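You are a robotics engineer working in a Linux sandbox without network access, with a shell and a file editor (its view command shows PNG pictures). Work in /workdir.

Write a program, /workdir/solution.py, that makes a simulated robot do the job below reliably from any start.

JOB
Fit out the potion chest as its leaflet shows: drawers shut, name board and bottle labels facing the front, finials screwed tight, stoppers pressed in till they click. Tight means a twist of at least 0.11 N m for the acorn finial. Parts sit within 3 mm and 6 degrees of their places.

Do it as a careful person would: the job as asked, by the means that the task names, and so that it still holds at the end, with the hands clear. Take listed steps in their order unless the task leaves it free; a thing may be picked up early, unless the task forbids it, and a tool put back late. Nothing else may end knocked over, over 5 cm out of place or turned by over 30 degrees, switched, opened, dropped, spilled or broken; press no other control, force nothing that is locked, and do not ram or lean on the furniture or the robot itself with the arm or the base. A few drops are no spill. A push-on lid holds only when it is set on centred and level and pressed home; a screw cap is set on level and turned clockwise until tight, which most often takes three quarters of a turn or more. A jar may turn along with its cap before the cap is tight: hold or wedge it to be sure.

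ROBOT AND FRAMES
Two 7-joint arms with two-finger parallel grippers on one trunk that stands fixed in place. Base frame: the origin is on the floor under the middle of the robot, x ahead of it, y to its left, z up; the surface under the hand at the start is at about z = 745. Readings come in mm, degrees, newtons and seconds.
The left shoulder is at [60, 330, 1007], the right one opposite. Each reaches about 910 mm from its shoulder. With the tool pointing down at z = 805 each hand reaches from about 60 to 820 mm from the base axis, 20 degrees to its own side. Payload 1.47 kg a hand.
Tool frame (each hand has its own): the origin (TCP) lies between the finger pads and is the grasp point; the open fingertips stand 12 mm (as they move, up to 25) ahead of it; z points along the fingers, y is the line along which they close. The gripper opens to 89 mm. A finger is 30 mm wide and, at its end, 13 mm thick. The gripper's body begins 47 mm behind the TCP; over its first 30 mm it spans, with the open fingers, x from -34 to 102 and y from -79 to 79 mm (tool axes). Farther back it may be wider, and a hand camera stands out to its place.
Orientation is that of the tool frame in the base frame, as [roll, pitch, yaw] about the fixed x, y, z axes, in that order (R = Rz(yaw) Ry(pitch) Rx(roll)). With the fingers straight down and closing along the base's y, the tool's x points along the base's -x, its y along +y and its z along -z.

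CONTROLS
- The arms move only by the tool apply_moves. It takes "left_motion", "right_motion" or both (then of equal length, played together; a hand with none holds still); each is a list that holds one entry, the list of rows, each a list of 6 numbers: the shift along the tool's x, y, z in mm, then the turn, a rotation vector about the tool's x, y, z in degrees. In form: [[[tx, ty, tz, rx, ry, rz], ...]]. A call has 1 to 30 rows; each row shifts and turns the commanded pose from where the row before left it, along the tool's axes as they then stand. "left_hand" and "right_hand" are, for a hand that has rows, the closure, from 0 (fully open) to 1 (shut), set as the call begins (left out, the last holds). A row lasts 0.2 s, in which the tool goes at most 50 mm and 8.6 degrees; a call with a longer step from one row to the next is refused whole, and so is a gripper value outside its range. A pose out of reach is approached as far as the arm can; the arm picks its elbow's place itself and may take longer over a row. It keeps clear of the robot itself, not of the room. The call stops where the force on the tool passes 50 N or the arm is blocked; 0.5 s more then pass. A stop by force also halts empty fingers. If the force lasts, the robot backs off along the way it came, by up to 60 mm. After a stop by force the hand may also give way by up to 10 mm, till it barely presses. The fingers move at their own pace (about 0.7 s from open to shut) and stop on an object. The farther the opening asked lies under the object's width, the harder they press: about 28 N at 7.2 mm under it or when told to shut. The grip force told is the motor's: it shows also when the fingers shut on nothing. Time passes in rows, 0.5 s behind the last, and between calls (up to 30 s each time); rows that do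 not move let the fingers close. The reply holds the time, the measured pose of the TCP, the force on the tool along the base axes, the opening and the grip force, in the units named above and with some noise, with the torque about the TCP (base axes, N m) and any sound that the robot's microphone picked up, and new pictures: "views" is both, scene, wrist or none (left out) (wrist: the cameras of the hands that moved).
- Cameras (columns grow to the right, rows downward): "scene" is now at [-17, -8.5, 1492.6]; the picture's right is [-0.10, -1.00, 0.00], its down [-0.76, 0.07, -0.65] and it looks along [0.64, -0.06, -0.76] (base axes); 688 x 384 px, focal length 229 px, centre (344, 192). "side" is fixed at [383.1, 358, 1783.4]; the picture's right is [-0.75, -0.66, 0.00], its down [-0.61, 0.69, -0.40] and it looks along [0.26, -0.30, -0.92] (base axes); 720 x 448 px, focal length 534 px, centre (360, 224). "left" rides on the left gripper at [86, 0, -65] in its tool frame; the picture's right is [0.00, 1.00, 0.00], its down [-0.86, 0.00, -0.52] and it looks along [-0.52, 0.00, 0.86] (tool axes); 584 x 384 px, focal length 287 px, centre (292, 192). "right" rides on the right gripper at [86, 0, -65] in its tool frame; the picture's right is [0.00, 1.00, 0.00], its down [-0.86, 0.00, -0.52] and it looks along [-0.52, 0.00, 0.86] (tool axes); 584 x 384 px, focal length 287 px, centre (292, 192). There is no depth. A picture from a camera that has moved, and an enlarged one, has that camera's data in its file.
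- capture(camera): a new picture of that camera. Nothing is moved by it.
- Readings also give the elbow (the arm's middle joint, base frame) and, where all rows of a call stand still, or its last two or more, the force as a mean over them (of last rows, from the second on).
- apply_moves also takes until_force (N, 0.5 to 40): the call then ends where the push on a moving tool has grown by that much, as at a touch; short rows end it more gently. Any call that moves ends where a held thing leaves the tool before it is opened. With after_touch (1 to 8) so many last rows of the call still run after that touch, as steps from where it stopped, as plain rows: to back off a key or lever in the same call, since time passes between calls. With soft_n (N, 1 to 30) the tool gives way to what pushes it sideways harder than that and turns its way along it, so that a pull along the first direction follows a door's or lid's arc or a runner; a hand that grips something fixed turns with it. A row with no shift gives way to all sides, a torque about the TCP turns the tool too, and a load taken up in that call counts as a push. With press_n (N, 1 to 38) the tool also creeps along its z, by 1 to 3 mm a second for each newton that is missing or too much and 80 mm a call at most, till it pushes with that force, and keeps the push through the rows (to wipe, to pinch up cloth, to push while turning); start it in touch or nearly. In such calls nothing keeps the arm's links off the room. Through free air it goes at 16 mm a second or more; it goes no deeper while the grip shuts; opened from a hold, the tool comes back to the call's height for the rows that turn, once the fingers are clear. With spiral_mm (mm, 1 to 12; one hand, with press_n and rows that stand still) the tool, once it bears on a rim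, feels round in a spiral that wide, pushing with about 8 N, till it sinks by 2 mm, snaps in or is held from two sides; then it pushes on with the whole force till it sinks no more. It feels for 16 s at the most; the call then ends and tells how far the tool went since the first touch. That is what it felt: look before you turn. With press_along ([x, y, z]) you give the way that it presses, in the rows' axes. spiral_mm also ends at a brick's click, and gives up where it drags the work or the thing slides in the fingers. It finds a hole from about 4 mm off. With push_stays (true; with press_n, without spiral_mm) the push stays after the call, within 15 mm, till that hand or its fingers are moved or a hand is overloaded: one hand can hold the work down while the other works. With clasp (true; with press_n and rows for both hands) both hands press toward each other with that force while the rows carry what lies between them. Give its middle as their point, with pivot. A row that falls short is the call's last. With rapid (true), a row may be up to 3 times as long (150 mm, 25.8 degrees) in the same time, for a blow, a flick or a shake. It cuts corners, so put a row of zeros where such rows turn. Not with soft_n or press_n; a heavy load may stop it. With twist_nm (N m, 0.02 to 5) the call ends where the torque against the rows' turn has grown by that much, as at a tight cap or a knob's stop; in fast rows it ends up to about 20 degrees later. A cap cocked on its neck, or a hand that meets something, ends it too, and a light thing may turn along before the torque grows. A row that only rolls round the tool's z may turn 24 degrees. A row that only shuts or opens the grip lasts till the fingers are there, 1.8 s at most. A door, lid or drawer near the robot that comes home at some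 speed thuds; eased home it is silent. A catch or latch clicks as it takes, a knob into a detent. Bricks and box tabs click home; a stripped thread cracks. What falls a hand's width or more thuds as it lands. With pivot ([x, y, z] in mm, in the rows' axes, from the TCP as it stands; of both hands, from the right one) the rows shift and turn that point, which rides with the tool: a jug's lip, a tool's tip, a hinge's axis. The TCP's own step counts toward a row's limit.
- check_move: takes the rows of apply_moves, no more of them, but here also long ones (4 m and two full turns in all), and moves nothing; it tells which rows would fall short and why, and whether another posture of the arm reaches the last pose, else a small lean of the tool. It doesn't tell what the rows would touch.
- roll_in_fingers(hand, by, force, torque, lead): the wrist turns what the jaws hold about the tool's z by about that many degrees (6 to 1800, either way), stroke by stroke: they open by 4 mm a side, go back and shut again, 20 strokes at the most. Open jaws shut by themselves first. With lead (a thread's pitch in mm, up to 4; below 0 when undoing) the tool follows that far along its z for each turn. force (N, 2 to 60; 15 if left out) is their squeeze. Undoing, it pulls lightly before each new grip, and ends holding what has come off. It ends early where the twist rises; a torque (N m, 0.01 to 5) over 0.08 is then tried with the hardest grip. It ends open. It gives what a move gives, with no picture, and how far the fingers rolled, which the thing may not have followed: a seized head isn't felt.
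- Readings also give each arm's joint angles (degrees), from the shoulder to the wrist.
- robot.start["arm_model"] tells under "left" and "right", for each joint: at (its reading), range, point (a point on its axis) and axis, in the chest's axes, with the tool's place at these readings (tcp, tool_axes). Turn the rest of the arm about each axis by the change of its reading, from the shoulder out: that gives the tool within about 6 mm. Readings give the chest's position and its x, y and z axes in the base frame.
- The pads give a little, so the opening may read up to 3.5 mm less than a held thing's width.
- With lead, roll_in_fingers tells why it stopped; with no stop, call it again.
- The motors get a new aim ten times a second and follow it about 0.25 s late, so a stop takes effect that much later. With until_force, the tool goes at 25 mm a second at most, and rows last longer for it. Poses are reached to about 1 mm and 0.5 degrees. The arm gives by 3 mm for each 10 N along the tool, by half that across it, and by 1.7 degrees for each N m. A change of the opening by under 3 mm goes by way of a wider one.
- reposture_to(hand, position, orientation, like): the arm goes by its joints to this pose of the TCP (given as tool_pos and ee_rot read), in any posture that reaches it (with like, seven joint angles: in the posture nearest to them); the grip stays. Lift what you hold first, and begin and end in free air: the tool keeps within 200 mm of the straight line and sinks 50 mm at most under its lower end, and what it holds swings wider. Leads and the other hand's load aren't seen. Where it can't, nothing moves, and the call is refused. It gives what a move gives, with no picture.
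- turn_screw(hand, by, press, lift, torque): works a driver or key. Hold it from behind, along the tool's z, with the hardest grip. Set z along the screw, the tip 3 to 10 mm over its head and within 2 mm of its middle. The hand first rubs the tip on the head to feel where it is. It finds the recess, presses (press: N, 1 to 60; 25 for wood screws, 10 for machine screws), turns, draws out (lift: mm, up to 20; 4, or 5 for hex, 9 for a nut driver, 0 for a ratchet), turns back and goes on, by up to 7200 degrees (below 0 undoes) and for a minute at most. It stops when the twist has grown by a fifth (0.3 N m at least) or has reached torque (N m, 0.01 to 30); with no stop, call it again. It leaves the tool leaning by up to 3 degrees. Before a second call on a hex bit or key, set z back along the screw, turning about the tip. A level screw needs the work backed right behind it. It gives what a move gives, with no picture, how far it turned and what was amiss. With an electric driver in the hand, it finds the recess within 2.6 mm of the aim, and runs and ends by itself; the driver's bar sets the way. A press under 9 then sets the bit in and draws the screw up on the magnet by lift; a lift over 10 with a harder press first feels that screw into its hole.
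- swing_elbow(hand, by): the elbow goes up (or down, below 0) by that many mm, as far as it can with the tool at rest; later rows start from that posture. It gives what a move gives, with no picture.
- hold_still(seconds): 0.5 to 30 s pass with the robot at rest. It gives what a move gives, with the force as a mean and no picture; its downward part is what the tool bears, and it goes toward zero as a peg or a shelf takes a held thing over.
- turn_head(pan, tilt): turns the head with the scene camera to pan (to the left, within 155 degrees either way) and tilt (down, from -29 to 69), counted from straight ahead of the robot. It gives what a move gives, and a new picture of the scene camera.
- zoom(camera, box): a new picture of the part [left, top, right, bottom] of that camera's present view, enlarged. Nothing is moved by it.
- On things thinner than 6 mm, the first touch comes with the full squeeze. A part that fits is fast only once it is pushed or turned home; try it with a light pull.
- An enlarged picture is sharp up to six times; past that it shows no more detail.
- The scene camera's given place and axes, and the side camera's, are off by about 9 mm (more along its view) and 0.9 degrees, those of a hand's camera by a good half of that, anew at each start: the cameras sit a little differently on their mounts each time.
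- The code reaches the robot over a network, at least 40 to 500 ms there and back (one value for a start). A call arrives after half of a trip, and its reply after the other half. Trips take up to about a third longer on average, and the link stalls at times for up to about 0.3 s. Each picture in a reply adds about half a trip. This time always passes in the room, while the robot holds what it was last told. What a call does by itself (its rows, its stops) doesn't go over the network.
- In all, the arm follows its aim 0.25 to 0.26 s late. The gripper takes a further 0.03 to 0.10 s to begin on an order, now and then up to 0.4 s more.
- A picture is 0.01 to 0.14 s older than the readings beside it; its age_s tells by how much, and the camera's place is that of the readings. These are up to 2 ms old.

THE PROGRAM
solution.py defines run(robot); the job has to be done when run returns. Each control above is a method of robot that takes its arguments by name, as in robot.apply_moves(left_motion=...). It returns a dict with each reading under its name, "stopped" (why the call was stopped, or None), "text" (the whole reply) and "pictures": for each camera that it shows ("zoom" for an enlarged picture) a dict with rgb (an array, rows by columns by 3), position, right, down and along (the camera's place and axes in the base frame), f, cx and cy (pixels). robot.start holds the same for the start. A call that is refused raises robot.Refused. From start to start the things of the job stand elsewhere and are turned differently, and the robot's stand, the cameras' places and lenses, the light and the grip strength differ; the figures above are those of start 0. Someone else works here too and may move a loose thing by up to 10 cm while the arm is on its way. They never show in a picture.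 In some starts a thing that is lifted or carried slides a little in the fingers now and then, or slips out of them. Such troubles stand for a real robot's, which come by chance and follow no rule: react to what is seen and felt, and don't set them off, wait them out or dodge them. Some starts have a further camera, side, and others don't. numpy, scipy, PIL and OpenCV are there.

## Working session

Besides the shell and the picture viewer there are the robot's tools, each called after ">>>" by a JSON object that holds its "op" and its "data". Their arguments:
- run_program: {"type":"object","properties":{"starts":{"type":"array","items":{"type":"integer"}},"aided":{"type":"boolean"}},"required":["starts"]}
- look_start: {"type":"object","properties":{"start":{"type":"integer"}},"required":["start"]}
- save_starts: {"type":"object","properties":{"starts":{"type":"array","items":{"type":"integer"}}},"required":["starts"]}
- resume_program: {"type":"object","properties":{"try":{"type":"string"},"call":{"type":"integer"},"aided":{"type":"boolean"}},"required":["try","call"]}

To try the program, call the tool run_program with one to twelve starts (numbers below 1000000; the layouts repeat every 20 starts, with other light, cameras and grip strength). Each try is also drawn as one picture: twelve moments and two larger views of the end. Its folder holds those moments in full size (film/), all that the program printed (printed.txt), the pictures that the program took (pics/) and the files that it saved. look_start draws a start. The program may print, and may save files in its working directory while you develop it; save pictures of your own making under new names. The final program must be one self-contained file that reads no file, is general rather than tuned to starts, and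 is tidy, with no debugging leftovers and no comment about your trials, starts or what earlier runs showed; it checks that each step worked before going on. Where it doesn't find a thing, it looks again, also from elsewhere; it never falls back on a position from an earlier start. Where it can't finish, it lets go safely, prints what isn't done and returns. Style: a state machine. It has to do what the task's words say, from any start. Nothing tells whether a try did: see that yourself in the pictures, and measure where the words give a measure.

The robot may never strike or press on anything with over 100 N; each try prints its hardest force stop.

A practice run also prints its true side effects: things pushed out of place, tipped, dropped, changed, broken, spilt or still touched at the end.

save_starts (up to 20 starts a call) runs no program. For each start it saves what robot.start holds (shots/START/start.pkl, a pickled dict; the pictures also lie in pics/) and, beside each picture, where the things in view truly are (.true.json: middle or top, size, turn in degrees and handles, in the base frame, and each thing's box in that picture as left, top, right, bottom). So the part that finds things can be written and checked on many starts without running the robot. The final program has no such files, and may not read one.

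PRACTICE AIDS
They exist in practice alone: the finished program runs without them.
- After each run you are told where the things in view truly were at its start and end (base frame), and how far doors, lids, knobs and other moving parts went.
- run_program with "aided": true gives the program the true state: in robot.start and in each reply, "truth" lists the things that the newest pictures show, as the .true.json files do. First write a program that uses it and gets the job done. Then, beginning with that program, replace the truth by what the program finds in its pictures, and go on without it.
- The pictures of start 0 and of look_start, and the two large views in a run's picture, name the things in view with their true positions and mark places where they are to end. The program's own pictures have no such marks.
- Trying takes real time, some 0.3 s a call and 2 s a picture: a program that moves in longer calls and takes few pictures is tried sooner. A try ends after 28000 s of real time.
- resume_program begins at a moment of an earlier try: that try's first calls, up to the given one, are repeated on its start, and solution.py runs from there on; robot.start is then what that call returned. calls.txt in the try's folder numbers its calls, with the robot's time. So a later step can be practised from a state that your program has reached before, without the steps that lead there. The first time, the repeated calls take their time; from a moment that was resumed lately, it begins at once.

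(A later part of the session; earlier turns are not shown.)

```bash
cd /workdir; cat src/j_job.py | head -330
```

```text
# ----------------------------------------------------------------------- job

# For the first pictures: the tool's places, for the left hand, in the base frame.
OVERVIEWS = ((320, 180, 1140), (430, 230, 1140), (240, 160, 1180))
# For a camera's calibration: the last joint's angle, the lean and the distance of each picture.
TOUR = ((-150, 25, 230), (-150, -10, 320), (-75, 0, 210), (0, 0, 260), (75, 20, 230), (150, 0, 210))
# For a search: points in the project board's axes.
SEARCH_POINTS = ((0, 0), (-170, 0), (170, 0), (-170, 110), (170, 110), (-200, -100), (200, -100))
# Where a part that meets a rim is tried next, across its way.
PROBES = [np.zeros(2), *oval(1.3, 1.3, 6), *oval(2.6, 2.6, 8)]

# How far a fit may shift and turn a thing: in the tool's axes, in the chest's and in the base frame.
IN_HAND, SLIDING, SINKING = (2, 0.7, 0.03, 0.1, 0.3, 0.3), (5, 0.7, 5, 0.3, 8, 3), (0.3, 0.7, 5, 0.3, 5, 0.3)
EDGE_ON, FACE_ON = (0.03, 0.7, 0.03, 0.1, 0.03, 0.3), (6, 0.03, 6, 0.03, 8, 0.03)
IN_SEAT, IN_SOCKET, ASKEW = (0.6, 0.6, 0.6, 0.5, 0.5, 5), (2, 2, 0.3, 1, 1, 5), (0.6, 0.6, 0.6, 3, 3, 8)
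AS_SEEN, FROM_AFAR = (20, 20, 1, 0.3, 0.3, 20), (15, 15, 15, 1, 1, 1)
FINIAL_TORQUE, FINIAL_PITCH = 0.17, 1.25
MOST_TROUBLES = 40


class State(Enum):
    SURVEY = auto()
    CALIBRATE = auto()
    SEARCH = auto()
    CHOOSE = auto()
    APPROACH = auto()
    GRASP = auto()
    DRAG = auto()
    LIFT = auto()
    SET_DOWN = auto()
    UNLOAD = auto()
    ALIGN = auto()
    INSERT = auto()
    SLOT = auto()
    SHUT = auto()
    SCREW = auto()
    PRESS = auto()
    CHECK = auto()
    INSPECT = auto()
    RECOVER = auto()
    GIVE_UP = auto()
    FINISH = auto()
    END = auto()


class Job:
    """The state machine: each state is the method of its name, which gives the next state."""

    def __init__(self, robot):
        self.robot, self.scene = robot, Scene()
        self.hands = [Hand(robot, side) for side in ("left", "right")]
        self.hand, self.part, self.plan = self.hands[0], None, None
        self.surveyed, self.calibrated, self.troubles = False, [], 0
        self.onlooker = None    # the hand that last measured the chest from its front
        self.looks = 0          # how many viewpoints the present search has tried

    def run(self, state=State.SURVEY):
        while state is not State.END:
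            try:
                state = getattr(self, state.name.lower())()
            except (Trouble, self.robot.Refused) as trouble:
                print(f"{state.name.lower()}: {trouble}")
                self.troubles += 1
                state = {State.GIVE_UP: State.FINISH, State.FINISH: State.END}.get(
                    state, State.RECOVER if self.troubles < MOST_TROUBLES else State.GIVE_UP)

    # Helpers

    def other(self, hand):
        return self.hands[hand is self.hands[0]]

    def park(self, hand):
        if length(hand.tool[:3, 3] - parking(hand)[:3, 3]) > 20:
            self.hand = hand
            travel(self.scene, hand, parking(hand))

    def use(self, hand):
        """Makes a hand the working one, with the other out of its way."""
        self.park(self.other(hand))
        self.hand = hand

    def look_at(self, point, heading, distance):
        """A view of a point by the working hand, as nearly along a heading as its wrist allows, or None."""
        hand = self.hand
        wrists = sorted(range(-160, 161, 20),
                        key=lambda wrist: abs(wrap(hand.bearing(point) - hand.sign * wrist + 180 - heading)))
        for wrist, lean in product(wrists, (15, 0)):
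            tool = vantage(self.scene, hand, point, wrist, lean, distance)
            if tool is not None:
                travel(self.scene, hand, tool)
                return hand.look()
        return None

    def front_view(self, point, distance):
        """A view of a point of the chest from its front, which also corrects the chest's pose."""
        self.hand.open(FULL_OPENING)
        view = self.look_at(point, yaw_of(self.scene.chest.where) + 90, distance)
        if view is None:
            raise Trouble("the chest cannot be brought into view")
        self.sight_chest(view)
        self.onlooker = self.hand
        return view

    def touch_board(self):
        """The project board's height, felt with the fingertips at a bare spot, or None."""
        scene, hand = self.scene, self.hand
        hand.shut()
        doubts, level, near = 0, None, hand.shoulder + (400, 200 * hand.sign, 0)
        for spot in chain(*(free_spots(scene, near, room)[::3] for room in (60, 42))):
            tool = pointing_down(spot + (fingertip_reach(0) + 20) * UP, hand.bearing(spot) + 90 * hand.sign)
            if effort(scene, hand, [raised(tool, HOVER), tool], 0, scene.obstacles()) < 0.5:
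                travel(scene, hand, raised(tool, HOVER))
                if doubts < 6 and not scene.bare(spot, hand.look()):
                    doubts += 1
                    continue
                free = hand.move(tool, step=5, until_force=TOUCH)
                felt = free and not hand.shift(-45 * UP, step=2, until_force=TOUCH)
                if felt:
                    hand.shift(-0.7 * UP)
                    level = hand.tool[2, 3] - fingertip_reach(0)
                hand.move(raised(tool, HOVER))
                if felt:
                    break
        hand.open(FULL_OPENING)
        return level

    def sight_chest(self, view):
        """Corrects the chest's pose from a view."""
        scene, chest = self.scene, self.scene.chest
        score, where = best_of(scene.fit(chest, scene.resting(chest, chest.where), [view], reach, AS_SEEN, turns=False)
                               for reach in (3, 10))
        if score > PRESENT:
            scene.place(chest, where)
        elif scene.in_sight(chest, view)[1] > 0.1:
            chest.seen = False
            raise Trouble("the chest is not where it was")

    def sight_load(self, view, least=PRESENT / 2):
        """Corrects, from its own camera's view, how the working hand holds its part."""
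        hand, part = self.hand, self.part
        if part.kind is Kind.NAME_BOARD:
            hand.regard(self.scene.fit(part, part.where, [view], 3, EDGE_ON, hand.tool, turns=False)[1])
            return
        slack = np.add(IN_HAND, (0, 0, 0, 0, 0, 5 * (part.kind is Kind.BOTTLE and hand.grasp.lean < 40)))
        # A small part's size in the picture hardly tells its distance; where it has moved, it has most likely sunk.
        reach, loose, margin = (13, SINKING, -0.1) if part.round and hand.grasp.lean < 25 else (7, SLIDING, 0.1)
        score, where = self.scene.fit_either(part, view, (part.where, 4, slack), (part.where, reach, loose), hand.tool,
                                             margin=margin)
        hand.askew = score < least
        if hand.askew:
            raise Trouble(f"the {part.name} does not sit in the fingers as it did")
        hand.regard(where)

    def sight_name_board(self):
        """Corrects how the name board hangs over the chest from the head, as its hand's camera sees only its edge."""
        scene, hand, part, chest = self.scene, self.hand, self.part, self.scene.chest
        view = head_view(self.robot, apply(chest.where, (0, 0, 130)), 260)
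        seen = judge(chest.shape, [chest.where], [view], (), 50)[2]
        for reach in (12, 4):
            view.nominal = chest.where @ inverse(seen) @ view.nominal
            score, seen = scene.fit(chest, chest.where, [view], reach, FROM_AFAR, turns=False)
        view.nominal = chest.where @ inverse(seen) @ view.nominal
        pitches = [hand.tool @ pose(turn=(0, pitch, 0)) @ hand.hold for pitch in range(-20, 21, 4)]
        guess = judge(part.shape, pitches, [view], scene.around(part), 0)[2]
        own_score, where = scene.fit(part, guess, [view], 10, FACE_ON, hand.tool, turns=False)
        if score > PRESENT and own_score > LIKELY:
            hand.regard(where)

    def sight_others(self, view):
        """Notes which of the things on the board have left their places."""
        scene = self.scene
        for other in scene.things(self.part, *scene.fittings()):
            agreement, share = scene.in_sight(other, view)
            if share > 0.7 and agreement < 0 and scene.fit(other, other.where, [view], 5, turns=False)[0] < PRESENT:
                scene.update(other, [view], least=SURE)

    def seat(self):
        """The pose that the part in hand is to take; from above, its height is better known by touch than by sight."""
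        in_chest = self.part.seat if self.plan.seat is None else self.plan.seat
        seat, host = self.scene.chest.where @ in_chest, self.part.host
        if self.part.kind is not Kind.DRAWER:
            seat[2, 3] = self.scene.level + in_chest[2, 3]
        if host:
            seat[:2, 3] = apply(host.where, BOTTLE_HEIGHT * UP)[:2]
        return seat

    def tool_for(self, where):
        """The tool's pose that puts the part in hand at a pose."""
        return where @ inverse(self.hand.hold)

    def outside(self):
        """How far out from its seat, along its way, the part is."""
        return (inverse(self.seat()) @ self.part.where)[:3, 3] @ self.part.way

    def let_go(self, rise):
        hand = self.hand
        hand.open(hand.opening + SPARE_OPENING + 2)
        hand.shift(rise * UP)

    def sight_fitting(self, part, view, slack=None, turns=False, least=FITTED):
        """Corrects the pose of a part that the chest bears; gives whether the view shows it there."""
        chest, out = self.scene.chest.where, np.r_[np.abs(part.way), 0, 0, 0]
        firm, loose = slack or IN_SEAT + 2 * out, 6 * out + (IN_SEAT if part.kind is Kind.DRAWER else ASKEW)
        score, where = self.scene.fit_either(part, view, (chest @ part.seat, 4, firm), (part.where, 7, loose),
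                                             chest, turns)
        if score > least:
            part.in_chest = part.seat
            self.scene.place(part, where)
        return score > least

    # States

    def survey(self):
        """Finds the project board and the things on it, roughly, and feels its height."""
        scene = self.scene
        for x, y, z in OVERVIEWS:
            views = []
            for hand in self.hands:
                tool = pointing_down((x, -y * hand.sign, z), 180)
                hand.reposture(tool, hand.posture(tool))
                views.append(hand.look())
            if scene.find_board(views):
                for least, view, part in product((SURE, LIKELY), views[::-1], [scene.chest] + scene.parts):
                    if not part.seen:
                        scene.update(part, [view], least=least)
            if scene.chest.seen and len(scene.missing()) < 6:
                break
        else:
            print("the chest and its parts were not found")
            return State.GIVE_UP
        levels = []
        for hand in self.hands:
            self.use(hand)
            levels += filter(None, [self.touch_board()])
        if not levels:
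            raise Trouble("the project board was not felt")
        scene.set_level(np.mean(levels) if np.ptp(levels) < 1.5 else min(levels))
        self.surveyed = True
        return State.CALIBRATE

    def calibrate(self):
        """Learns how the next hand's camera sits on its mount."""
        scene = self.scene
        self.use(next(hand for hand in self.hands[::-1] if hand not in self.calibrated))
        point = apply(scene.board.where, (70 * self.hand.sign - 60, 0, 25))
        tools = [vantage(scene, self.hand, point, *stand) for stand in TOUR]
        views = []
        for tool in tools:
            if tool is not None:
                travel(scene, self.hand, tool)
                views.append(self.hand.look())
        scene.calibrate(self.hand.eye, views)
        self.calibrated.append(self.hand)
        return State.CHOOSE

    def search(self):
        """Looks for the things whose places are not known, from one side after the other."""
        scene = self.scene
        lost = [part for part in scene.missing() if part.where is not None]
        points = [part.middle for part in lost[:1]] + [apply(scene.board.where, (u, v, 25)) for u, v in SEARCH_POINTS]
        for part in lost if scene.chest.seen and not self.hand.load else []:
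            seat, part.in_chest = scene.chest.where @ part.seat, None
            if part.tries and length((part.where - seat)[:2, 3]) < 20:
                part.where = part.out(seat, part.short)
                if self.sight_fitting(part, self.front_view(part.middle, 190)):
                    return State.CHOOSE
        for heading, point in list(product((0, 180, 90, -90), points))[self.looks:]:
            least, self.looks = max(SURE - 0.05 * self.looks, LIKELY), self.looks + 1
            if not self.hand.load:
                self.use(min(self.hands, key=lambda hand: length(hand.shoulder - point) - 100 * (hand is self.hand)))
                self.hand.open(FULL_OPENING)
            view = self.look_at(point, heading, 300)
            for part in scene.missing() if view else []:
                scene.update(part, [view], least=least)
            if not scene.missing():
                return State.CHOOSE
        print("not found:", ", ".join(part.name for part in scene.missing()))
        return State.GIVE_UP

    def choose(self):
        """Picks the leaflet's next part, or the chest where that has to be moved first, and plans for it."""
        scene = self.scene
        waiting = [part for part in scene.parts if not part.done]
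        if len(self.calibrated) < 2:
            return State.CALIBRATE if self.surveyed else State.SURVEY
        if scene.missing():
            return State.SEARCH
        self.looks = 0
        if not waiting:
            return State.INSPECT
        step = [part for part in waiting if part.kind is waiting[0].kind]
        if self.hand.load and self.hand.askew:
            return State.UNLOAD
        if self.hand.load:
            self.part.tries += 1
            if self.part.tries > MOST_TRIES:
                return State.GIVE_UP
            regrasp = self.part.tries % 3 == 0 and self.part.kind is not Kind.NAME_BOARD
            again = not regrasp and plan_part(scene, [self.hand], self.part)
            self.plan = again or plan_rest(scene, self.hand)
            return State.SET_DOWN if self.plan.seat is None else State.ALIGN
        ajar = [part for part in step if part.kind is Kind.DRAWER and part.in_chest is not None]
        if ajar:
            self.part, self.plan = ajar[0], plan_push(scene, self.hands, ajar[0])
        else:
            drag = plan_chest(scene, self.hands) if step[0].kind in (Kind.DRAWER, Kind.NAME_BOARD) else None
            plans = chain([(scene.chest, drag)], ((part, plan_part(scene, self.hands, part)) for part in step))
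            feasible = next((entry for entry in plans if entry[1]), None)
            self.part, self.plan = feasible or make_room(scene, self.hands, step[0])
        self.part.tries += 1
        if not self.plan or self.part.tries > MOST_TRIES:
            print(f"there is no way to fit the {step[0].name}")
            return State.GIVE_UP
        return State.SHUT if ajar else State.APPROACH

    def approach(self):
        """Brings the open hand over the thing, and makes sure that it is still there."""
        scene, part, grasp = self.scene, self.part, self.plan.grasp
        self.use(self.plan.hand)
        hand, expected = self.hand, self.plan.start
        scene.place(part, expected)
        if part.kind is Kind.DRAWER and self.plan.seat is not None and self.onlooker is not hand:
            self.front_view(apply(self.seat(), part.shape.middle), 190)
        room = clearance(scene, expected @ grasp.tool, grasp.width + SPARE_OPENING, scene.obstacles(part))
        hand.open(grasp.width + np.clip(2 * room, SPARE_OPENING, 24))
        travel(scene, hand, raised(expected @ grasp.tool, HOVER))
        view = hand.look()
        if part.in_chest is not None:
```

```bash
cd /workdir; sed -n 330,600p src/j_job.py
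```

```text
        if part.in_chest is not None:
            self.sight_chest(view)
            return State.GRASP
        turns = part.kind in (Kind.DRAWER, Kind.BOTTLE) and grasp in part.grasps
        if not scene.update(part, [view], turns):
            raise Trouble(f"the {part.name} is not where it was")
        self.sight_others(view)
        if part.fallen:
            part.spin_towards(expected)
        elif part.round:
            part.where = upright(part.where[:3, 3], yaw_of(expected))
        elif turns and part.kind is Kind.BOTTLE and apply(inverse(part.where), view.camera[:3, 3])[1] > -25:
            part.spin_towards(spun(expected, 120))      # its label is out of sight: look for it farther on
        shift, turn = difference(expected, part.where)
        in_reach = taking(scene, hand, grasp, part.where, scene.obstacles(part)) < np.inf
        as_planned = length(shift) < 12 and length(turn) < (12 if part.tries < 4 else 45)
        return State.GRASP if in_reach and as_planned and not scene.missing() else State.CHOOSE

    def grasp(self):
        """Lowers the fingers round the thing, centres them and shuts them."""
        scene, hand, part, grasp = self.scene, self.hand, self.part, self.plan.grasp
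        hand.move(raised(part.where @ grasp.tool, HOVER))
        if not hand.move(part.where @ grasp.tool, step=5, until_force=TOUCH):
            raise Trouble(f"the fingers met something on their way down to the {part.name}")
        view = hand.look()
        score, where = scene.fit(part, part.where, [view], 4, turns=False)
        if score > PRESENT:
            scene.place(part, where)
        elif scene.in_sight(part, view)[1] > 0.3:
            part.seen = False
            raise Trouble(f"the {part.name} is not between the fingers")
        hand.settle(part.where @ grasp.tool, 0.7, UP * (not part.fallen))
        hand.shut()
        if abs(hand.opening - grasp.width) > (7 if part.fallen else 4):
            part.seen = False
            raise Trouble(f"the fingers did not shut on the {part.name} as they should")
        hand.take(part)
        if part.round and part.in_chest is not None and self.outside() < part.entry - 2.5:
            return State.SCREW if part.kind is Kind.FINIAL else State.PRESS
        part.in_chest = None
        return State.DRAG if part is scene.chest else State.LIFT

    def drag(self):
        """Slides the chest over the board."""
        scene, hand = self.scene, self.hand
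        arrived = hand.follow([self.tool_for(where) for where in drag_path(scene, self.plan.spot)], until_force=15)
        scene.place(scene.chest, scene.resting(scene.chest, scene.chest.where))
        self.let_go(HOVER)
        self.sight_chest(hand.look())
        self.onlooker = None
        if not arrived:
            raise Trouble("the chest caught on something")
        return State.CHOOSE

    def lift(self):
        """Lifts the part clear, and sees how it is held."""
        if not self.hand.shift(HOVER * UP, step=5, until_force=12):
            raise Trouble(f"the {self.part.name} is stuck")
        if self.plan.grasp.rough:
            return State.UNLOAD
        self.sight_load(self.hand.look(), LIFTED)
        return State.SET_DOWN if self.plan.seat is None else State.ALIGN

    def set_down(self):
        """Stands the part on the board, to be taken again another way."""
        scene, hand, part, spot = self.scene, self.hand, self.part, self.plan.spot
        travel(scene, hand, self.tool_for(raised(spot, HOVER)))
        view = hand.look()
        self.sight_load(view)
        self.sight_others(view)
        if not hand.move(self.tool_for(raised(spot, 5)), step=5, until_force=TOUCH):
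            raise Trouble(f"the {part.name} met something on its way down")
        hand.settle(self.tool_for(raised(spot, 3)), 1.0)
        hand.shift(-8 * UP, step=1, until_force=TOUCH)
        scene.place(part, scene.resting(part, part.where))
        self.let_go(HOVER)
        return State.CHOOSE

    def unload(self):
        """Lowers the part, which may hang lower than it did, till it touches a free spot, and lets it settle there."""
        scene, hand, part = self.scene, self.hand, self.part
        goal = self.tool_for((self.plan if self.plan.seat is None else plan_rest(scene, hand)).spot)
        hand.regard(raised(part.where, -50))
        travel(scene, hand, raised(goal, HOVER + 20))
        hand.shift(-200 * UP, step=4, until_force=TOUCH)
        self.let_go(HOVER)
        part.seen = False
        return State.CHOOSE

    def align(self):
        """Carries the part to the chest and lines it up with its seat, measuring both in the same pictures."""
        scene, hand, part = self.scene, self.hand, self.part
        travel(scene, hand, self.tool_for(part.stops(self.seat())[0]))
        for stop in (0, 1):
            view = hand.look()
            if stop == 0 or part.kind is not Kind.DRAWER:
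                self.sight_chest(view)
            if part.kind is Kind.NAME_BOARD:
                self.sight_name_board()
            self.sight_load(view)
            if part.host and not self.sight_fitting(part.host, view, IN_SOCKET, least=PRESENT):
                raise Trouble(f"the {part.host.name} is not in its socket")
            if stop == 0:
                hand.move(self.tool_for(part.stops(self.seat())[0]))
                if not hand.move(self.tool_for(part.stops(self.seat())[1]), step=5, until_force=TOUCH):
                    raise Trouble(f"the {part.name} met something on its way to the chest")
        return State.SLOT if part.kind is Kind.NAME_BOARD else State.INSERT

    def insert(self):
        """Pushes the part in along its way; where it meets a rim, tries again a little to the side."""
        scene, hand, part, seat = self.scene, self.hand, self.part, self.seat()
        across, hand.sounds = np.array([(1, 0, 0), np.cross(part.way, (1, 0, 0))]), ""
        for probe in PROBES:
            line = seat @ pose(probe @ across)
            hand.settle(self.tool_for(part.out(line, part.entry + 2.5)), 0.45, seat[:3, :3] @ part.way)
            goal = part.out(line, part.short - (0 if part.kind is Kind.DRAWER else 3))
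            hand.move(self.tool_for(goal), step=1.5, until_force=TOUCH + 1)
            if self.outside() < part.entry - 2.5:
                break
            hand.move(self.tool_for(part.out(line, part.entry + 2.5)))
        else:
            raise Trouble(f"the {part.name} does not go in")
        for _ in range(4):
            if self.outside() < part.short + 1.2:
                break
            goal = part.out(part.where, part.short - 2 - self.outside())
            hand.move(self.tool_for(goal), step=1.5, until_force=TOUCH + 1)
        regrasp = part.round and (hand.grasp.lean > 7 or length((hand.grasp.tool - part.grasps[0].tool)[:3, 3]) > 4)
        if self.outside() > part.short + 3.5 and not regrasp:
            raise Trouble(f"the {part.name} sticks on its way in")
        part.in_chest = inverse(scene.chest.where) @ part.where
        if part.round and not regrasp:
            return State.SCREW if part.kind is Kind.FINIAL else State.PRESS
        self.let_go(HOVER)
        if regrasp:
            scene.place(part, part.out(seat, min(self.outside(), part.short + 2.5)))
            return State.CHOOSE
        if part.kind is Kind.BOTTLE:
            return State.CHECK
        self.plan = plan_push(scene, [hand, self.other(hand)], part)
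        return State.SHUT

    def slot(self):
        """Lowers the name board between the posts, swaying it at first so that both of its ends find their slots."""
        hand, part, seat = self.hand, self.part, self.seat()

        def higher_end():
            """An end that rests on a post only tips the board in the fingers, so this is seen rather than felt."""
            self.sight_name_board()
            return apply(inverse(seat) @ part.where, [(-85, 0, 0), (85, 0, 0)])[:, 2].max()

        for sway in (1.4, 2.0, 2.6, 2.0):
            hand.settle(self.tool_for(part.out(seat, part.entry + 2)), 0.45)
            hand.follow([self.tool_for(part.out(seat, part.entry) @ step) for step in swaying(sway)], until_force=10)
            if higher_end() < part.entry - 3:
                break
            hand.shift(10 * UP)
        else:
            raise Trouble("the name board does not go into its slots")
        for _ in range(4):
            hand.move(self.tool_for(part.out(seat, self.outside())), step=1.5)
            hand.move(self.tool_for(part.out(seat, -2)), step=1.5, until_force=7)
            if higher_end() < 4:
                part.in_chest = inverse(self.scene.chest.where) @ part.where
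                self.let_go(HOVER)
                return State.CHECK
        raise Trouble("the name board sticks on its way in")

    def shut(self):
        """Pushes the drawer home by its knob, with the shut fingers."""
        self.use(self.plan.hand)
        scene, hand, part, push, seat = self.scene, self.hand, self.part, self.plan.grasp.tool, self.seat()
        hand.shut()
        travel(scene, hand, raised(self.plan.start, HOVER) @ push)
        if not hand.move(self.plan.start @ push, step=5, until_force=TOUCH):
            raise Trouble(f"the fingers met something before the {part.name}")
        hand.move(part.out(seat, 6) @ push, step=4, until_force=TOUCH + 1)
        hand.move(part.out(seat, -5) @ push, step=1, until_force=TOUCH + 1)
        left = apply(inverse(seat) @ hand.tool @ inverse(push), (0, 0, 0)) @ part.way
        scene.place(part, part.out(seat, left if left > 4 else 0))
        hand.move(part.out(part.where, 12) @ push, step=10)
        hand.shift(HOVER * UP)
        return State.CHECK

    def screw(self):
        """Rolls the finial down its stud till it is so tight that a fresh twist hardly turns it."""
        scene, hand, part = self.scene, self.hand, self.part
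        for _ in range(8):
            rolled = hand.roll(720, force=15, torque=FINIAL_TORQUE, lead=FINIAL_PITCH)
            resists = "torque asked" in hand.stopped
            tight = resists and abs(rolled) < 40
            if tight or hand.stopped and not resists:
                break
        scene.place(part, self.seat())
        hand.shift(50 * UP)
        if not tight:
            raise Trouble(f"the {part.name} does not tighten")
        return State.CHECK

    def press(self):
        """Presses the stopper till it clicks, harder where it does not."""
        hand, part = self.hand, self.part
        for force in (8, 15, 25):
            hand.shift(-10 * UP, step=1, until_force=force)
            clicked = "snap" in hand.sounds or "click" in hand.sounds
            if clicked:
                break
        self.scene.place(part, self.seat())
        self.let_go(45)
        if not clicked and not part.pressed:
            part.pressed = True
            raise Trouble(f"the {part.name} did not click")
        return State.CHECK

    def check(self):
        """Looks from the chest's front whether the part sits in its place."""
        part = self.part
        if not self.sight_fitting(part, self.front_view(part.middle, 190), turns=part.kind is not Kind.DRAWER):
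            part.seen, part.in_chest = False, None
            raise Trouble(f"the {part.name} is not in the chest")
        if not part.seated:
            raise Trouble(f"the {part.name} does not sit in its place")
        part.done = True
        return State.CHOOSE

    def inspect(self):
        """Looks the whole chest over, one half after the other, for a part that has left its place since."""
        scene = self.scene
        for side in (-1, 1):
            view = self.front_view(apply(scene.chest.where, (50 * side, 0, 110)), 240)
            for part in [part for part in scene.parts if side * part.seat[0, 3] >= 0]:
                if not (self.sight_fitting(part, view) and part.seated):
                    self.part, part.done = part, False
                    part.tries += 1
                    return State.CHECK if part.tries <= MOST_TRIES else State.GIVE_UP
        return State.FINISH

    def recover(self):
        """Backs the hand away from what went wrong; it keeps a part that is free to come along."""
        scene, hand = self.scene, self.hand
        part, chest = hand.load, scene.chest
        corners = part and apply(part.where, part.shape.corners)
        if part and part.kind is Kind.DRAWER and gap(chest.where, bounds(chest.shape), corners) < 5:
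            hand.move(self.tool_for(part.out(part.where, part.entry + 8 - self.outside())), step=3, until_force=10)
        if part is chest or part and part.in_chest is not None:
            self.let_go(0)
        elif not part and hand.opening < 80:
            hand.open(hand.opening + 12)
        if clearance(scene, hand.tool, hand.opening, scene.obstacles(hand.load), hand.load, hand.hold) < 30:
            higher, _ = lifted(hand, hand.tool, hand.tool[2, 3] + 60) or (raised(hand.tool, 60), None)
            if not hand.move(higher, step=5, until_force=12):
                self.let_go(60)
        return State.CHOOSE

    def give_up(self):
        """Stands what the working hand still holds on the board."""
        if self.hand.load:
            self.unload()
        return State.FINISH

    def finish(self):
        """Tells what is not done and takes the hands clear."""
        waiting = [part.name for part in self.scene.parts if not part.done]
        print("not done: " + ", ".join(waiting) if waiting else "the chest is fitted out")
        if self.hand.load:
            self.hand.shift(-300 * UP, step=5, until_force=TOUCH)
            self.let_go(HOVER)
        self.park(self.hand)
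        return State.END
```

```bash
cd /workdir; cat src/e_hand.py src/f_parts.py
```

```text
# ---------------------------------------------------------------------- arms

FULL_OPENING = 88.9
TOUCH = 3.0
FULL_STRETCH, WRIST_LIMIT, LEAN_BACK_LIMIT = 638, 166, -60
WRIST_BACK, WRIST_OFFSET, ARM_RADIUS = 247, 76, 60
SWINGS = (0, 35, -35, 65, -65)


class Trouble(Exception):
    """A step did not go as planned."""


def pointing_down(place, yaw, lean=0.0):
    """A tool pose with the camera towards yaw; a lean tips the gripper's body towards the camera's side."""
    return upright(place, yaw) @ pose(turn=(0, lean, 0)) @ pose(turn=(180, 0, 0))


class Hand:
    """One arm with its gripper and camera, and the part that it holds."""

    def __init__(self, robot, side):
        self.robot, self.side, self.sign = robot, side, 1 if side == "right" else -1
        self.eye, self.sounds = Eye(), ""
        self.load, self.origin, self.hold, self.held_width = None, None, None, 0.0
        self.askew = False      # whether the load has turned in the fingers, so that its pose is not known
        self.read(robot.start)
        self.camera = inverse(self.tool) @ camera_of(robot.start["pictures"][side])
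        self.view(robot.start)

        model = robot.start["arm_model"][side]
        trunk = framed(robot.start["chest position"], robot.start["chest axes"])
        self.rest, self.rest_joints = trunk @ framed(model["tcp"], model["tool_axes"]), np.array(model["at"])
        self.limits = np.array(model["range"]).T
        self.points, self.axes = apply(trunk, model["point"]), unit(model["axis"] @ trunk[:3, :3].T)
        self.shoulder = self.points[0]
        self.twists = np.zeros((7, 4, 4))
        self.twists[:, :3, :3] = np.cross(np.eye(3), self.axes[:, None])
        self.twists[:, :3, 3] = np.cross(self.points, self.axes)

    def chain(self, joints):
        """The tool's pose at these joint angles, and a point on and the direction of each joint's axis."""
        angles = np.radians(joints - self.rest_joints)[:, None, None]
        links = np.eye(4) + np.sin(angles) * self.twists + (1 - np.cos(angles)) * self.twists @ self.twists
        for index in range(1, 7):
            links[index] = links[index - 1] @ links[index]
        points, axes = (np.einsum("nij,nj->ni", links[:, :3, :3], rows) for rows in (self.points, self.axes))
        return links[6] @ self.rest, points + links[:, :3, 3], axes

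    def forearm(self, joints):
        """Points along the middle of the wrist and of the forearm."""
        tool, points, _ = self.chain(joints)
        flange, wrist, elbow = apply(tool, (0, 0, -WRIST_BACK)), points[5], points[3]
        return np.vstack([np.linspace(flange, wrist, 3), np.linspace(wrist, elbow, 9)])

    def bearing(self, point):
        return np.degrees(np.arctan2(point[1] - self.shoulder[1], point[0] - self.shoulder[0]))

    def solve(self, tool, swing):
        """The joint angles that reach a pose with the third joint at swing, or None."""
        joints = np.array([self.sign * self.bearing(tool[:3, 3]) - swing / 2, 15, swing, 100, 0, 65, 0])
        joints[6] = self.sign * rotation_of(inverse(self.chain(joints)[0]) @ tool)[2]
        free = [0, 1, 3, 4, 5, 6]
        for _ in range(18):
            now, points, axes = self.chain(joints)
            error = np.concatenate(difference(now, tool))
            if np.abs(error).max() < 0.2:
                joints[6] = wrap(joints[6])
                return joints
            slopes = np.c_[np.radians(np.cross(axes, now[:3, 3] - points)), axes][free]
            step = np.linalg.solve(slopes @ slopes.T + 0.002 * np.eye(6), slopes @ error)
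            joints[free] += step * min(1, 20 / np.abs(step).max())
        return None

    def stretch(self, tool):
        """About how far from the shoulder the wrist is when the tool has this pose."""
        flange = apply(tool, (0, 0, -WRIST_BACK)) - self.shoulder
        along = flange @ tool[:3, 2]
        return np.hypot(along, length(flange - along * tool[:3, 2]) - WRIST_OFFSET)

    def at_ease(self, tool):
        """Whether a pose is in reach with some to spare, and without swinging the elbow out."""
        wrist = wrap(self.bearing(tool[:3, 3]) - yaw_of(tool))
        return abs(wrist) < WRIST_LIMIT - 4 and 260 < self.stretch(tool) < FULL_STRETCH - 14

    def reaches(self, tool):
        return self.at_ease(tool) or self.stretch(tool) < FULL_STRETCH - 4 and self.posture(tool) is not None

    def posture(self, tool):
        """Easy joint angles for a pose, with the elbow high and swung outwards no more than needed, or None."""
        if self.stretch(tool) > FULL_STRETCH:
            return None
        for swing in SWINGS:
            joints = self.solve(tool, swing)
            if joints is None or abs(joints[6]) > WRIST_LIMIT or joints[1] < LEAN_BACK_LIMIT or swing * joints[1] < 0:
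                continue
            within = ((joints > self.limits[0] + 5) & (joints < self.limits[1] - 5)).all()
            if within and self.chain(joints)[1][3, 2] > self.shoulder[2] + 40:
                return joints
        return None

    def read(self, reply, aim=None):
        """Takes over a reply's readings; aim is the pose that the tool was sent to."""
        side = self.side
        self.reply, self.stopped = reply, reply.get("stopped") or ""
        turn = Rotation.from_euler("xyz", reply[f"{side}_ee_rot"], degrees=True)
        self.tool = pose(reply[f"{side}_tool_pos"], turn.as_rotvec(degrees=True))
        self.joints, self.opening = np.array(reply[f"{side}_joint angles"]), reply[f"{side}_grip_width"]
        self.force = length(reply[f"{side}_wrist_force"])
        self.sounds += "".join(line for line in reply["text"].splitlines() if "heard" in line)
        self.aim = self.tool if aim is None or self.stopped else aim
        if self.load:
            self.load.where = self.tool @ self.hold
            if self.opening < 0.6 * self.held_width or "held" in self.stopped:
                self.load.seen = False
                name, self.load = self.load.name, None
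                raise Trouble(f"the {name} slipped out of the fingers")

    def view(self, reply):
        fingers = Body(finger_shape(round(self.opening)), self.tool)
        return View(reply["pictures"][self.side], self.tool @ self.camera, self.eye, [fingers])

    def look(self):
        """A picture that is taken at rest, together with the readings."""
        self.follow([self.aim], views="wrist")
        return self.view(self.reply)

    def reposture(self, tool, joints):
        """Takes the arm to a pose by its joints; where the robot declines that, along the same way in guarded steps."""
        angles = Rotation.from_matrix(tool[:3, :3]).as_euler("xyz", degrees=True)
        try:
            self.read(self.robot.reposture_to(hand=self.side, position=tool[:3, 3].tolist(),
                                              orientation=angles.tolist(), like=joints.tolist()), tool)
        except self.robot.Refused:
            stops = [self.aim] + [self.chain(step)[0] for step in np.linspace(self.joints, joints, 12)[1:-1]] + [tool]
            self.follow([step for leg in zip(stops, stops[1:]) for step in between(*leg, 15, 5)], until_force=10)
        if length(self.tool[:3, 3] - tool[:3, 3]) > 8:
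            raise Trouble(f"the {self.side} arm was stopped on its way")

    def follow(self, poses, opening=None, wait=0, **options):
        """Moves the tool through the poses; gives False where it was stopped short."""
        steps = [inverse(first) @ last for first, last in zip([self.aim] + poses, poses)]
        rows = [[*change[:3, 3].tolist(), *rotation_of(change).tolist()] for change in steps] + [[0] * 6] * wait
        if opening is not None:
            options[f"{self.side}_hand"] = float(np.clip(1 - opening / FULL_OPENING, 0, 1))
        for first in range(0, len(rows), 30):
            self.read(self.robot.apply_moves(**{f"{self.side}_motion": [rows[first:first + 30]]}, **options),
                      poses[-1])
            if self.stopped:
                return False
        return True

    def move(self, goal, step=15.0, **options):
        return self.follow(between(self.aim, goal, step, 4), **options)

    def shift(self, offset, **options):
        return self.move(nudged(self.aim, offset), **options)

    def settle(self, goal, tolerance, way=UP):
        """Brings the tool to the goal, across a way, more exactly than one move does, unless it touches something."""
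        shift, turn = difference(self.tool, goal)
        for attempt in range(12):
            across = shift - 0.8 * (shift @ way) * way
            if length(across) < tolerance + 0.04 * attempt and length(turn) < 0.6 + 0.06 * attempt:
                return
            if self.force > 2 * TOUCH:
                break
            share = 1.0 if length(shift) > 2 else 0.6
            self.move(nudged(self.aim, share * shift, share * turn), step=5)
            shift, turn = difference(self.tool, goal)
        if length(shift) > 3:
            raise Trouble(f"the {self.side} hand does not get to its place")

    def open(self, opening):
        self.load = None
        self.move(self.aim, opening=opening, wait=3)

    def shut(self):
        self.move(self.aim, opening=0, wait=4)

    def take(self, body):
        """Notes that the fingers hold a body: where it was taken, its pose in the tool's axes and its width."""
        self.load, self.origin, self.hold = body, body.where, inverse(self.tool) @ body.where
        self.held_width, self.askew = self.opening, False

    def regard(self, where):
        """Notes where the part in hand is seen to be."""
        self.load.where, self.hold = where, inverse(self.tool) @ where

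    @property
    def grasp(self):
        return Grasp(inverse(self.hold), self.held_width)

    def roll(self, angle, **options):
        """Rolls the part between the fingers, and leaves them open; gives how far they rolled."""
        self.load = None
        self.read(self.robot.roll_in_fingers(hand=self.side, by=angle, **options))
        return self.reply["fingers rolled"]


def head_view(robot, point, half_width):
    """An enlarged view, by the head's camera, of what lies round a point."""
    x, y, z = point - robot.start["pictures"]["scene"]["position"]
    pan, tilt = np.degrees([np.arctan2(y, x), np.arctan2(-z, np.hypot(x, y))]).tolist()
    picture = robot.turn_head(pan=pan, tilt=tilt)["pictures"]["scene"]
    whole = View(picture, camera_of(picture), Eye(), [])
    middle, half = whole.project(point), half_width * whole.scale(point) * whole.size / whole.size[0]
    picture = robot.zoom(camera="scene", box=np.r_[middle - half, middle + half].round().tolist())["pictures"]["zoom"]
    return View(picture, camera_of(picture), Eye(), [])


# --------------------------------------------------------------------- parts

LEANS = (0, 18, -18, 34, -34)


class Kind(Enum):
    CHEST = auto()
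    DRAWER = auto()
    NAME_BOARD = auto()
    FINIAL = auto()
    BOTTLE = auto()
    STOPPER = auto()


@dataclass(eq=False)
class Grasp:
    """A way to hold a part: the tool's pose in the part's axes, and the width between the pads."""
    tool: np.ndarray
    width: float
    rough: bool = False     # whether the part may turn as the fingers shut

    @property
    def lean(self):
        return 180 - tilt_of(self.tool)


@dataclass(eq=False, kw_only=True)
class Part(Body):
    """A loose thing and its part in the job."""
    name: str
    kind: Kind
    grasps: list                    # the best first
    spares: list = ()               # grasps for taking it out of a tight place
    period: int = 360               # its outline, without label or knob, repeats after this turn
    seat: np.ndarray = None         # its place, in the chest's axes
    way: tuple = (0, 0, 1)          # the direction from the seat out of the chest
    entry: float = 0.0              # how far out along the way it first meets the chest
    short: float = 0.0              # how far out along the way the hand that brings it stops
    waist: float = None             # the height at which it is pinched to stand it up again
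    host: Body = None               # the part that it sits in
    seen: bool = False
    in_chest: np.ndarray = None     # its pose in the chest's axes, while the chest bears it
    pressed: bool = False           # whether it has been pressed hard, without a click
    done: bool = False
    tries: int = 0

    @property
    def round(self):
        return self.kind in (Kind.FINIAL, Kind.STOPPER)

    @property
    def fallen(self):
        return tilt_of(self.where) > 45

    @property
    def seated(self):
        """Whether it is all the way in, and straight; sideways its seat holds it."""
        off = apply(self.in_chest, self.shape.middle) - apply(self.seat, self.shape.middle)
        angle = tilt_of(self.in_chest) if self.round else length(rotation_of(self.in_chest))
        return abs(off @ self.way) < (1.8 if self.host else 2.7) and length(off) < 4 and angle < 4.5

    @property
    def seats(self):
        """The poses in which it may be seated; a stopper's keep the hand's camera in front of the name board."""
        angles = (0, 10, -10, 20, 30, -30, -20, 60, -60)
        return [spun(self.seat, angle) for angle in angles] if self.host else self.spins(self.seat)

    def spins(self, where):
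        """The poses that cannot be told from this one."""
        return [spun(where, angle) for angle in (range(0, 360, 30) if self.round and tilt_of(where) < 45 else [0])]

    def spin_towards(self, where):
        """Takes, of the poses with the same outline, the one nearest to this."""
        spins = (spun(self.where, angle) for angle in range(0, 360, self.period))
        self.where = min(spins, key=lambda spin: length(difference(spin, where)[1]))

    def rightings(self):
        """Grasps of the part on its side, from above, by which a hand that leans far over can stand it up."""
        down = unit(-self.where[2, :3] * (1, 1, 0))
        depth, width = (self.shape.corners @ down).max(), np.ptp(self.shape.corners @ np.cross(down, UP))
        yaw, grasps = np.degrees(np.arctan2(down[1], down[0])), []
        for lean in (80, 70, 90, 60) if self.kind is Kind.STOPPER else (60, 50, 70, 90):
            bite = (depth - 1.5 - FINGER_HALF * np.cos(np.radians(lean))) / np.sin(np.radians(lean))
            for turn, side in ((0, -1), (180, 1)):
                grasps += pinches(self.waist * UP, width, min(bite, 10), [yaw + turn], [side * lean])
        return grasps

    def scoops(self):
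        """Rough grasps of the part on its side, also end to end, to take it out of a tight place."""
        corners, grasps = apply(self.where, self.shape.corners) - self.middle, []
        heading = np.degrees(np.arctan2(self.where[1, 2], self.where[0, 2]))
        stances = [(lean, lean / 5) for lean in LEANS] + [(0, 7), (0, -7)]
        for turns in ((0, 180, 90, -90), (30, -30, 150, -150, 60, -60, 120, -120) if self.round else ()):
            for (lean, shift), turn in product(stances, turns):
                tool, angle = pointing_down(self.middle, heading + turn, lean), np.radians(abs(lean))
                width = np.ptp(corners @ tool[:3, 1])
                bite = (-corners[:, 2].min() - 2 - (FINGER_HALF - abs(shift)) * np.sin(angle)) / np.cos(angle)
                back = pose((-shift, 0, bite - fingertip_reach(width)))
                grasps.append(Grasp(inverse(self.where) @ tool @ back, width, rough=True))
        return grasps

    def out(self, seat, distance):
        """The pose at a distance out from a seat, along the part's way."""
        return seat @ pose(distance * np.array(self.way))

    def stops(self, seat):
        """Where the part waits with the chest in its hand's view, where it is lined up, and where its hand stops."""
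        lookout = raised(self.out(seat, self.entry + 10), 85 if self.kind is Kind.DRAWER else 15)
        return [lookout, self.out(seat, self.entry + 4), self.out(seat, self.short)]


def pinches(point, width, bite, yaws, leans=(0,)):
    """Grasps of a point of a part, with the fingertips reaching past it by bite."""
    back = pose((0, 0, bite - fingertip_reach(width)))
    return [Grasp(pointing_down(point, yaw, lean) @ back, width) for lean in leans for yaw in yaws]


def leaning_pinches(height, width, bite, yaws):
    """Grasps of a point on a part's axis by a hand that leans and shifts away from what is near."""
    return [Grasp(grasp.tool @ pose((shift, 0, 0)), width) for shift, lean in product((0, 7, -7), LEANS)
            for grasp in pinches(height * UP, width, bite, yaws, [lean])]


def chest_part():
    grasps = [grasp for lean in (0, 15, -15, 50, -50) for yaws, width in (((0, 180), 17.9), ((-90, 90), 21.0))
              for x in (POST_X, -POST_X)
              for grasp in pinches((x, POST_Y, 146 - abs(lean) / 3), width, 10, yaws, [lean])]
    return Part(chest_shape(), name="chest", kind=Kind.CHEST, grasps=grasps)


def kit_parts():
    """The parts in the order in which the leaflet fits them."""
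    drawers = [Part(drawer_shape(colour), name=f"{colour} drawer", kind=Kind.DRAWER, period=180,
                    grasps=pinches((0, -30, 25), 55.7, 10.5, [-90]) + pinches((0, -29, 25), 55.7, 10.5, [90], [-15]),
                    spares=pinches((0, -40, 33), 5.6, 10, (0, 180)) + pinches((0, 39.3, 33), 7, 10, (0, 180)),
                    seat=pose((bay * BAY_PITCH, BAY_BACK - DRAWER_HALF[1], BAY_FLOOR + 0.4)),
                    way=(0, -1, 0), entry=BAY_BACK - BAY_FRONT, short=38)
               for bay, colour in enumerate(("pink", "cream", "blue"), -1)]
    name_board = Part(name_board_shape(), name="name board", kind=Kind.NAME_BOARD, period=180,
                      grasps=[grasp for lean in (0, 15, -15)
                              for x, z in ((0, 43), (30, 41), (-30, 41), (50, 38), (-50, 38))
                              for grasp in pinches((x, 0, z), 4.9, 10, (0, 180), [lean])],
                      seat=pose((0, POST_Y, SLOT_FLOOR)), entry=POST_TOP - SLOT_FLOOR)
    finials = [Part(finial_shape(), name=f"{name} finial", kind=Kind.FINIAL,
                    grasps=pinches((0, 0, 11), 25.5, 4.5, [-90]),
                    spares=leaning_pinches(13, 25.5, 4, [-90]) + leaning_pinches(19, 24.5, 2.5, [-90]),
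                    seat=pose((x, POST_Y, POST_TOP)), entry=STUD_TOP - POST_TOP, short=7, waist=17)
               for name, x in (("left", -STUD_X), ("right", STUD_X))]
    bottles = [Part(bottle_shape(colour), name=f"{colour} bottle", kind=Kind.BOTTLE, period=period,
                    grasps=pinches((0, 0, 66), 19.6, 10, (-90, -80, -100, -70, -110), (0, 12)),
                    spares=leaning_pinches(66, 19.6, 4, range(0, 360, 30)),
                    seat=pose((x, SOCKET_Y, SOCKET_FLOOR)), entry=CHEST_TOP - SOCKET_FLOOR, waist=38)
               for (colour, (_, _, x)), period in zip(BOTTLES.items(), (90, 15, 60, 180))]
    stoppers = [Part(stopper_shape(), name=f"{bottle.name}'s stopper", kind=Kind.STOPPER, host=bottle,
                     grasps=pinches((0, 0, 18), 21, 5, [-90]),
                     spares=leaning_pinches(18, 21, 4, [-90]) + leaning_pinches(18, 20.5, 1, [-90]),
                     seat=raised(bottle.seat, BOTTLE_HEIGHT - PLUG_LENGTH), entry=PLUG_LENGTH, waist=18)
                for bottle in bottles]
    return drawers + [name_board] + finials + bottles + stoppers
```

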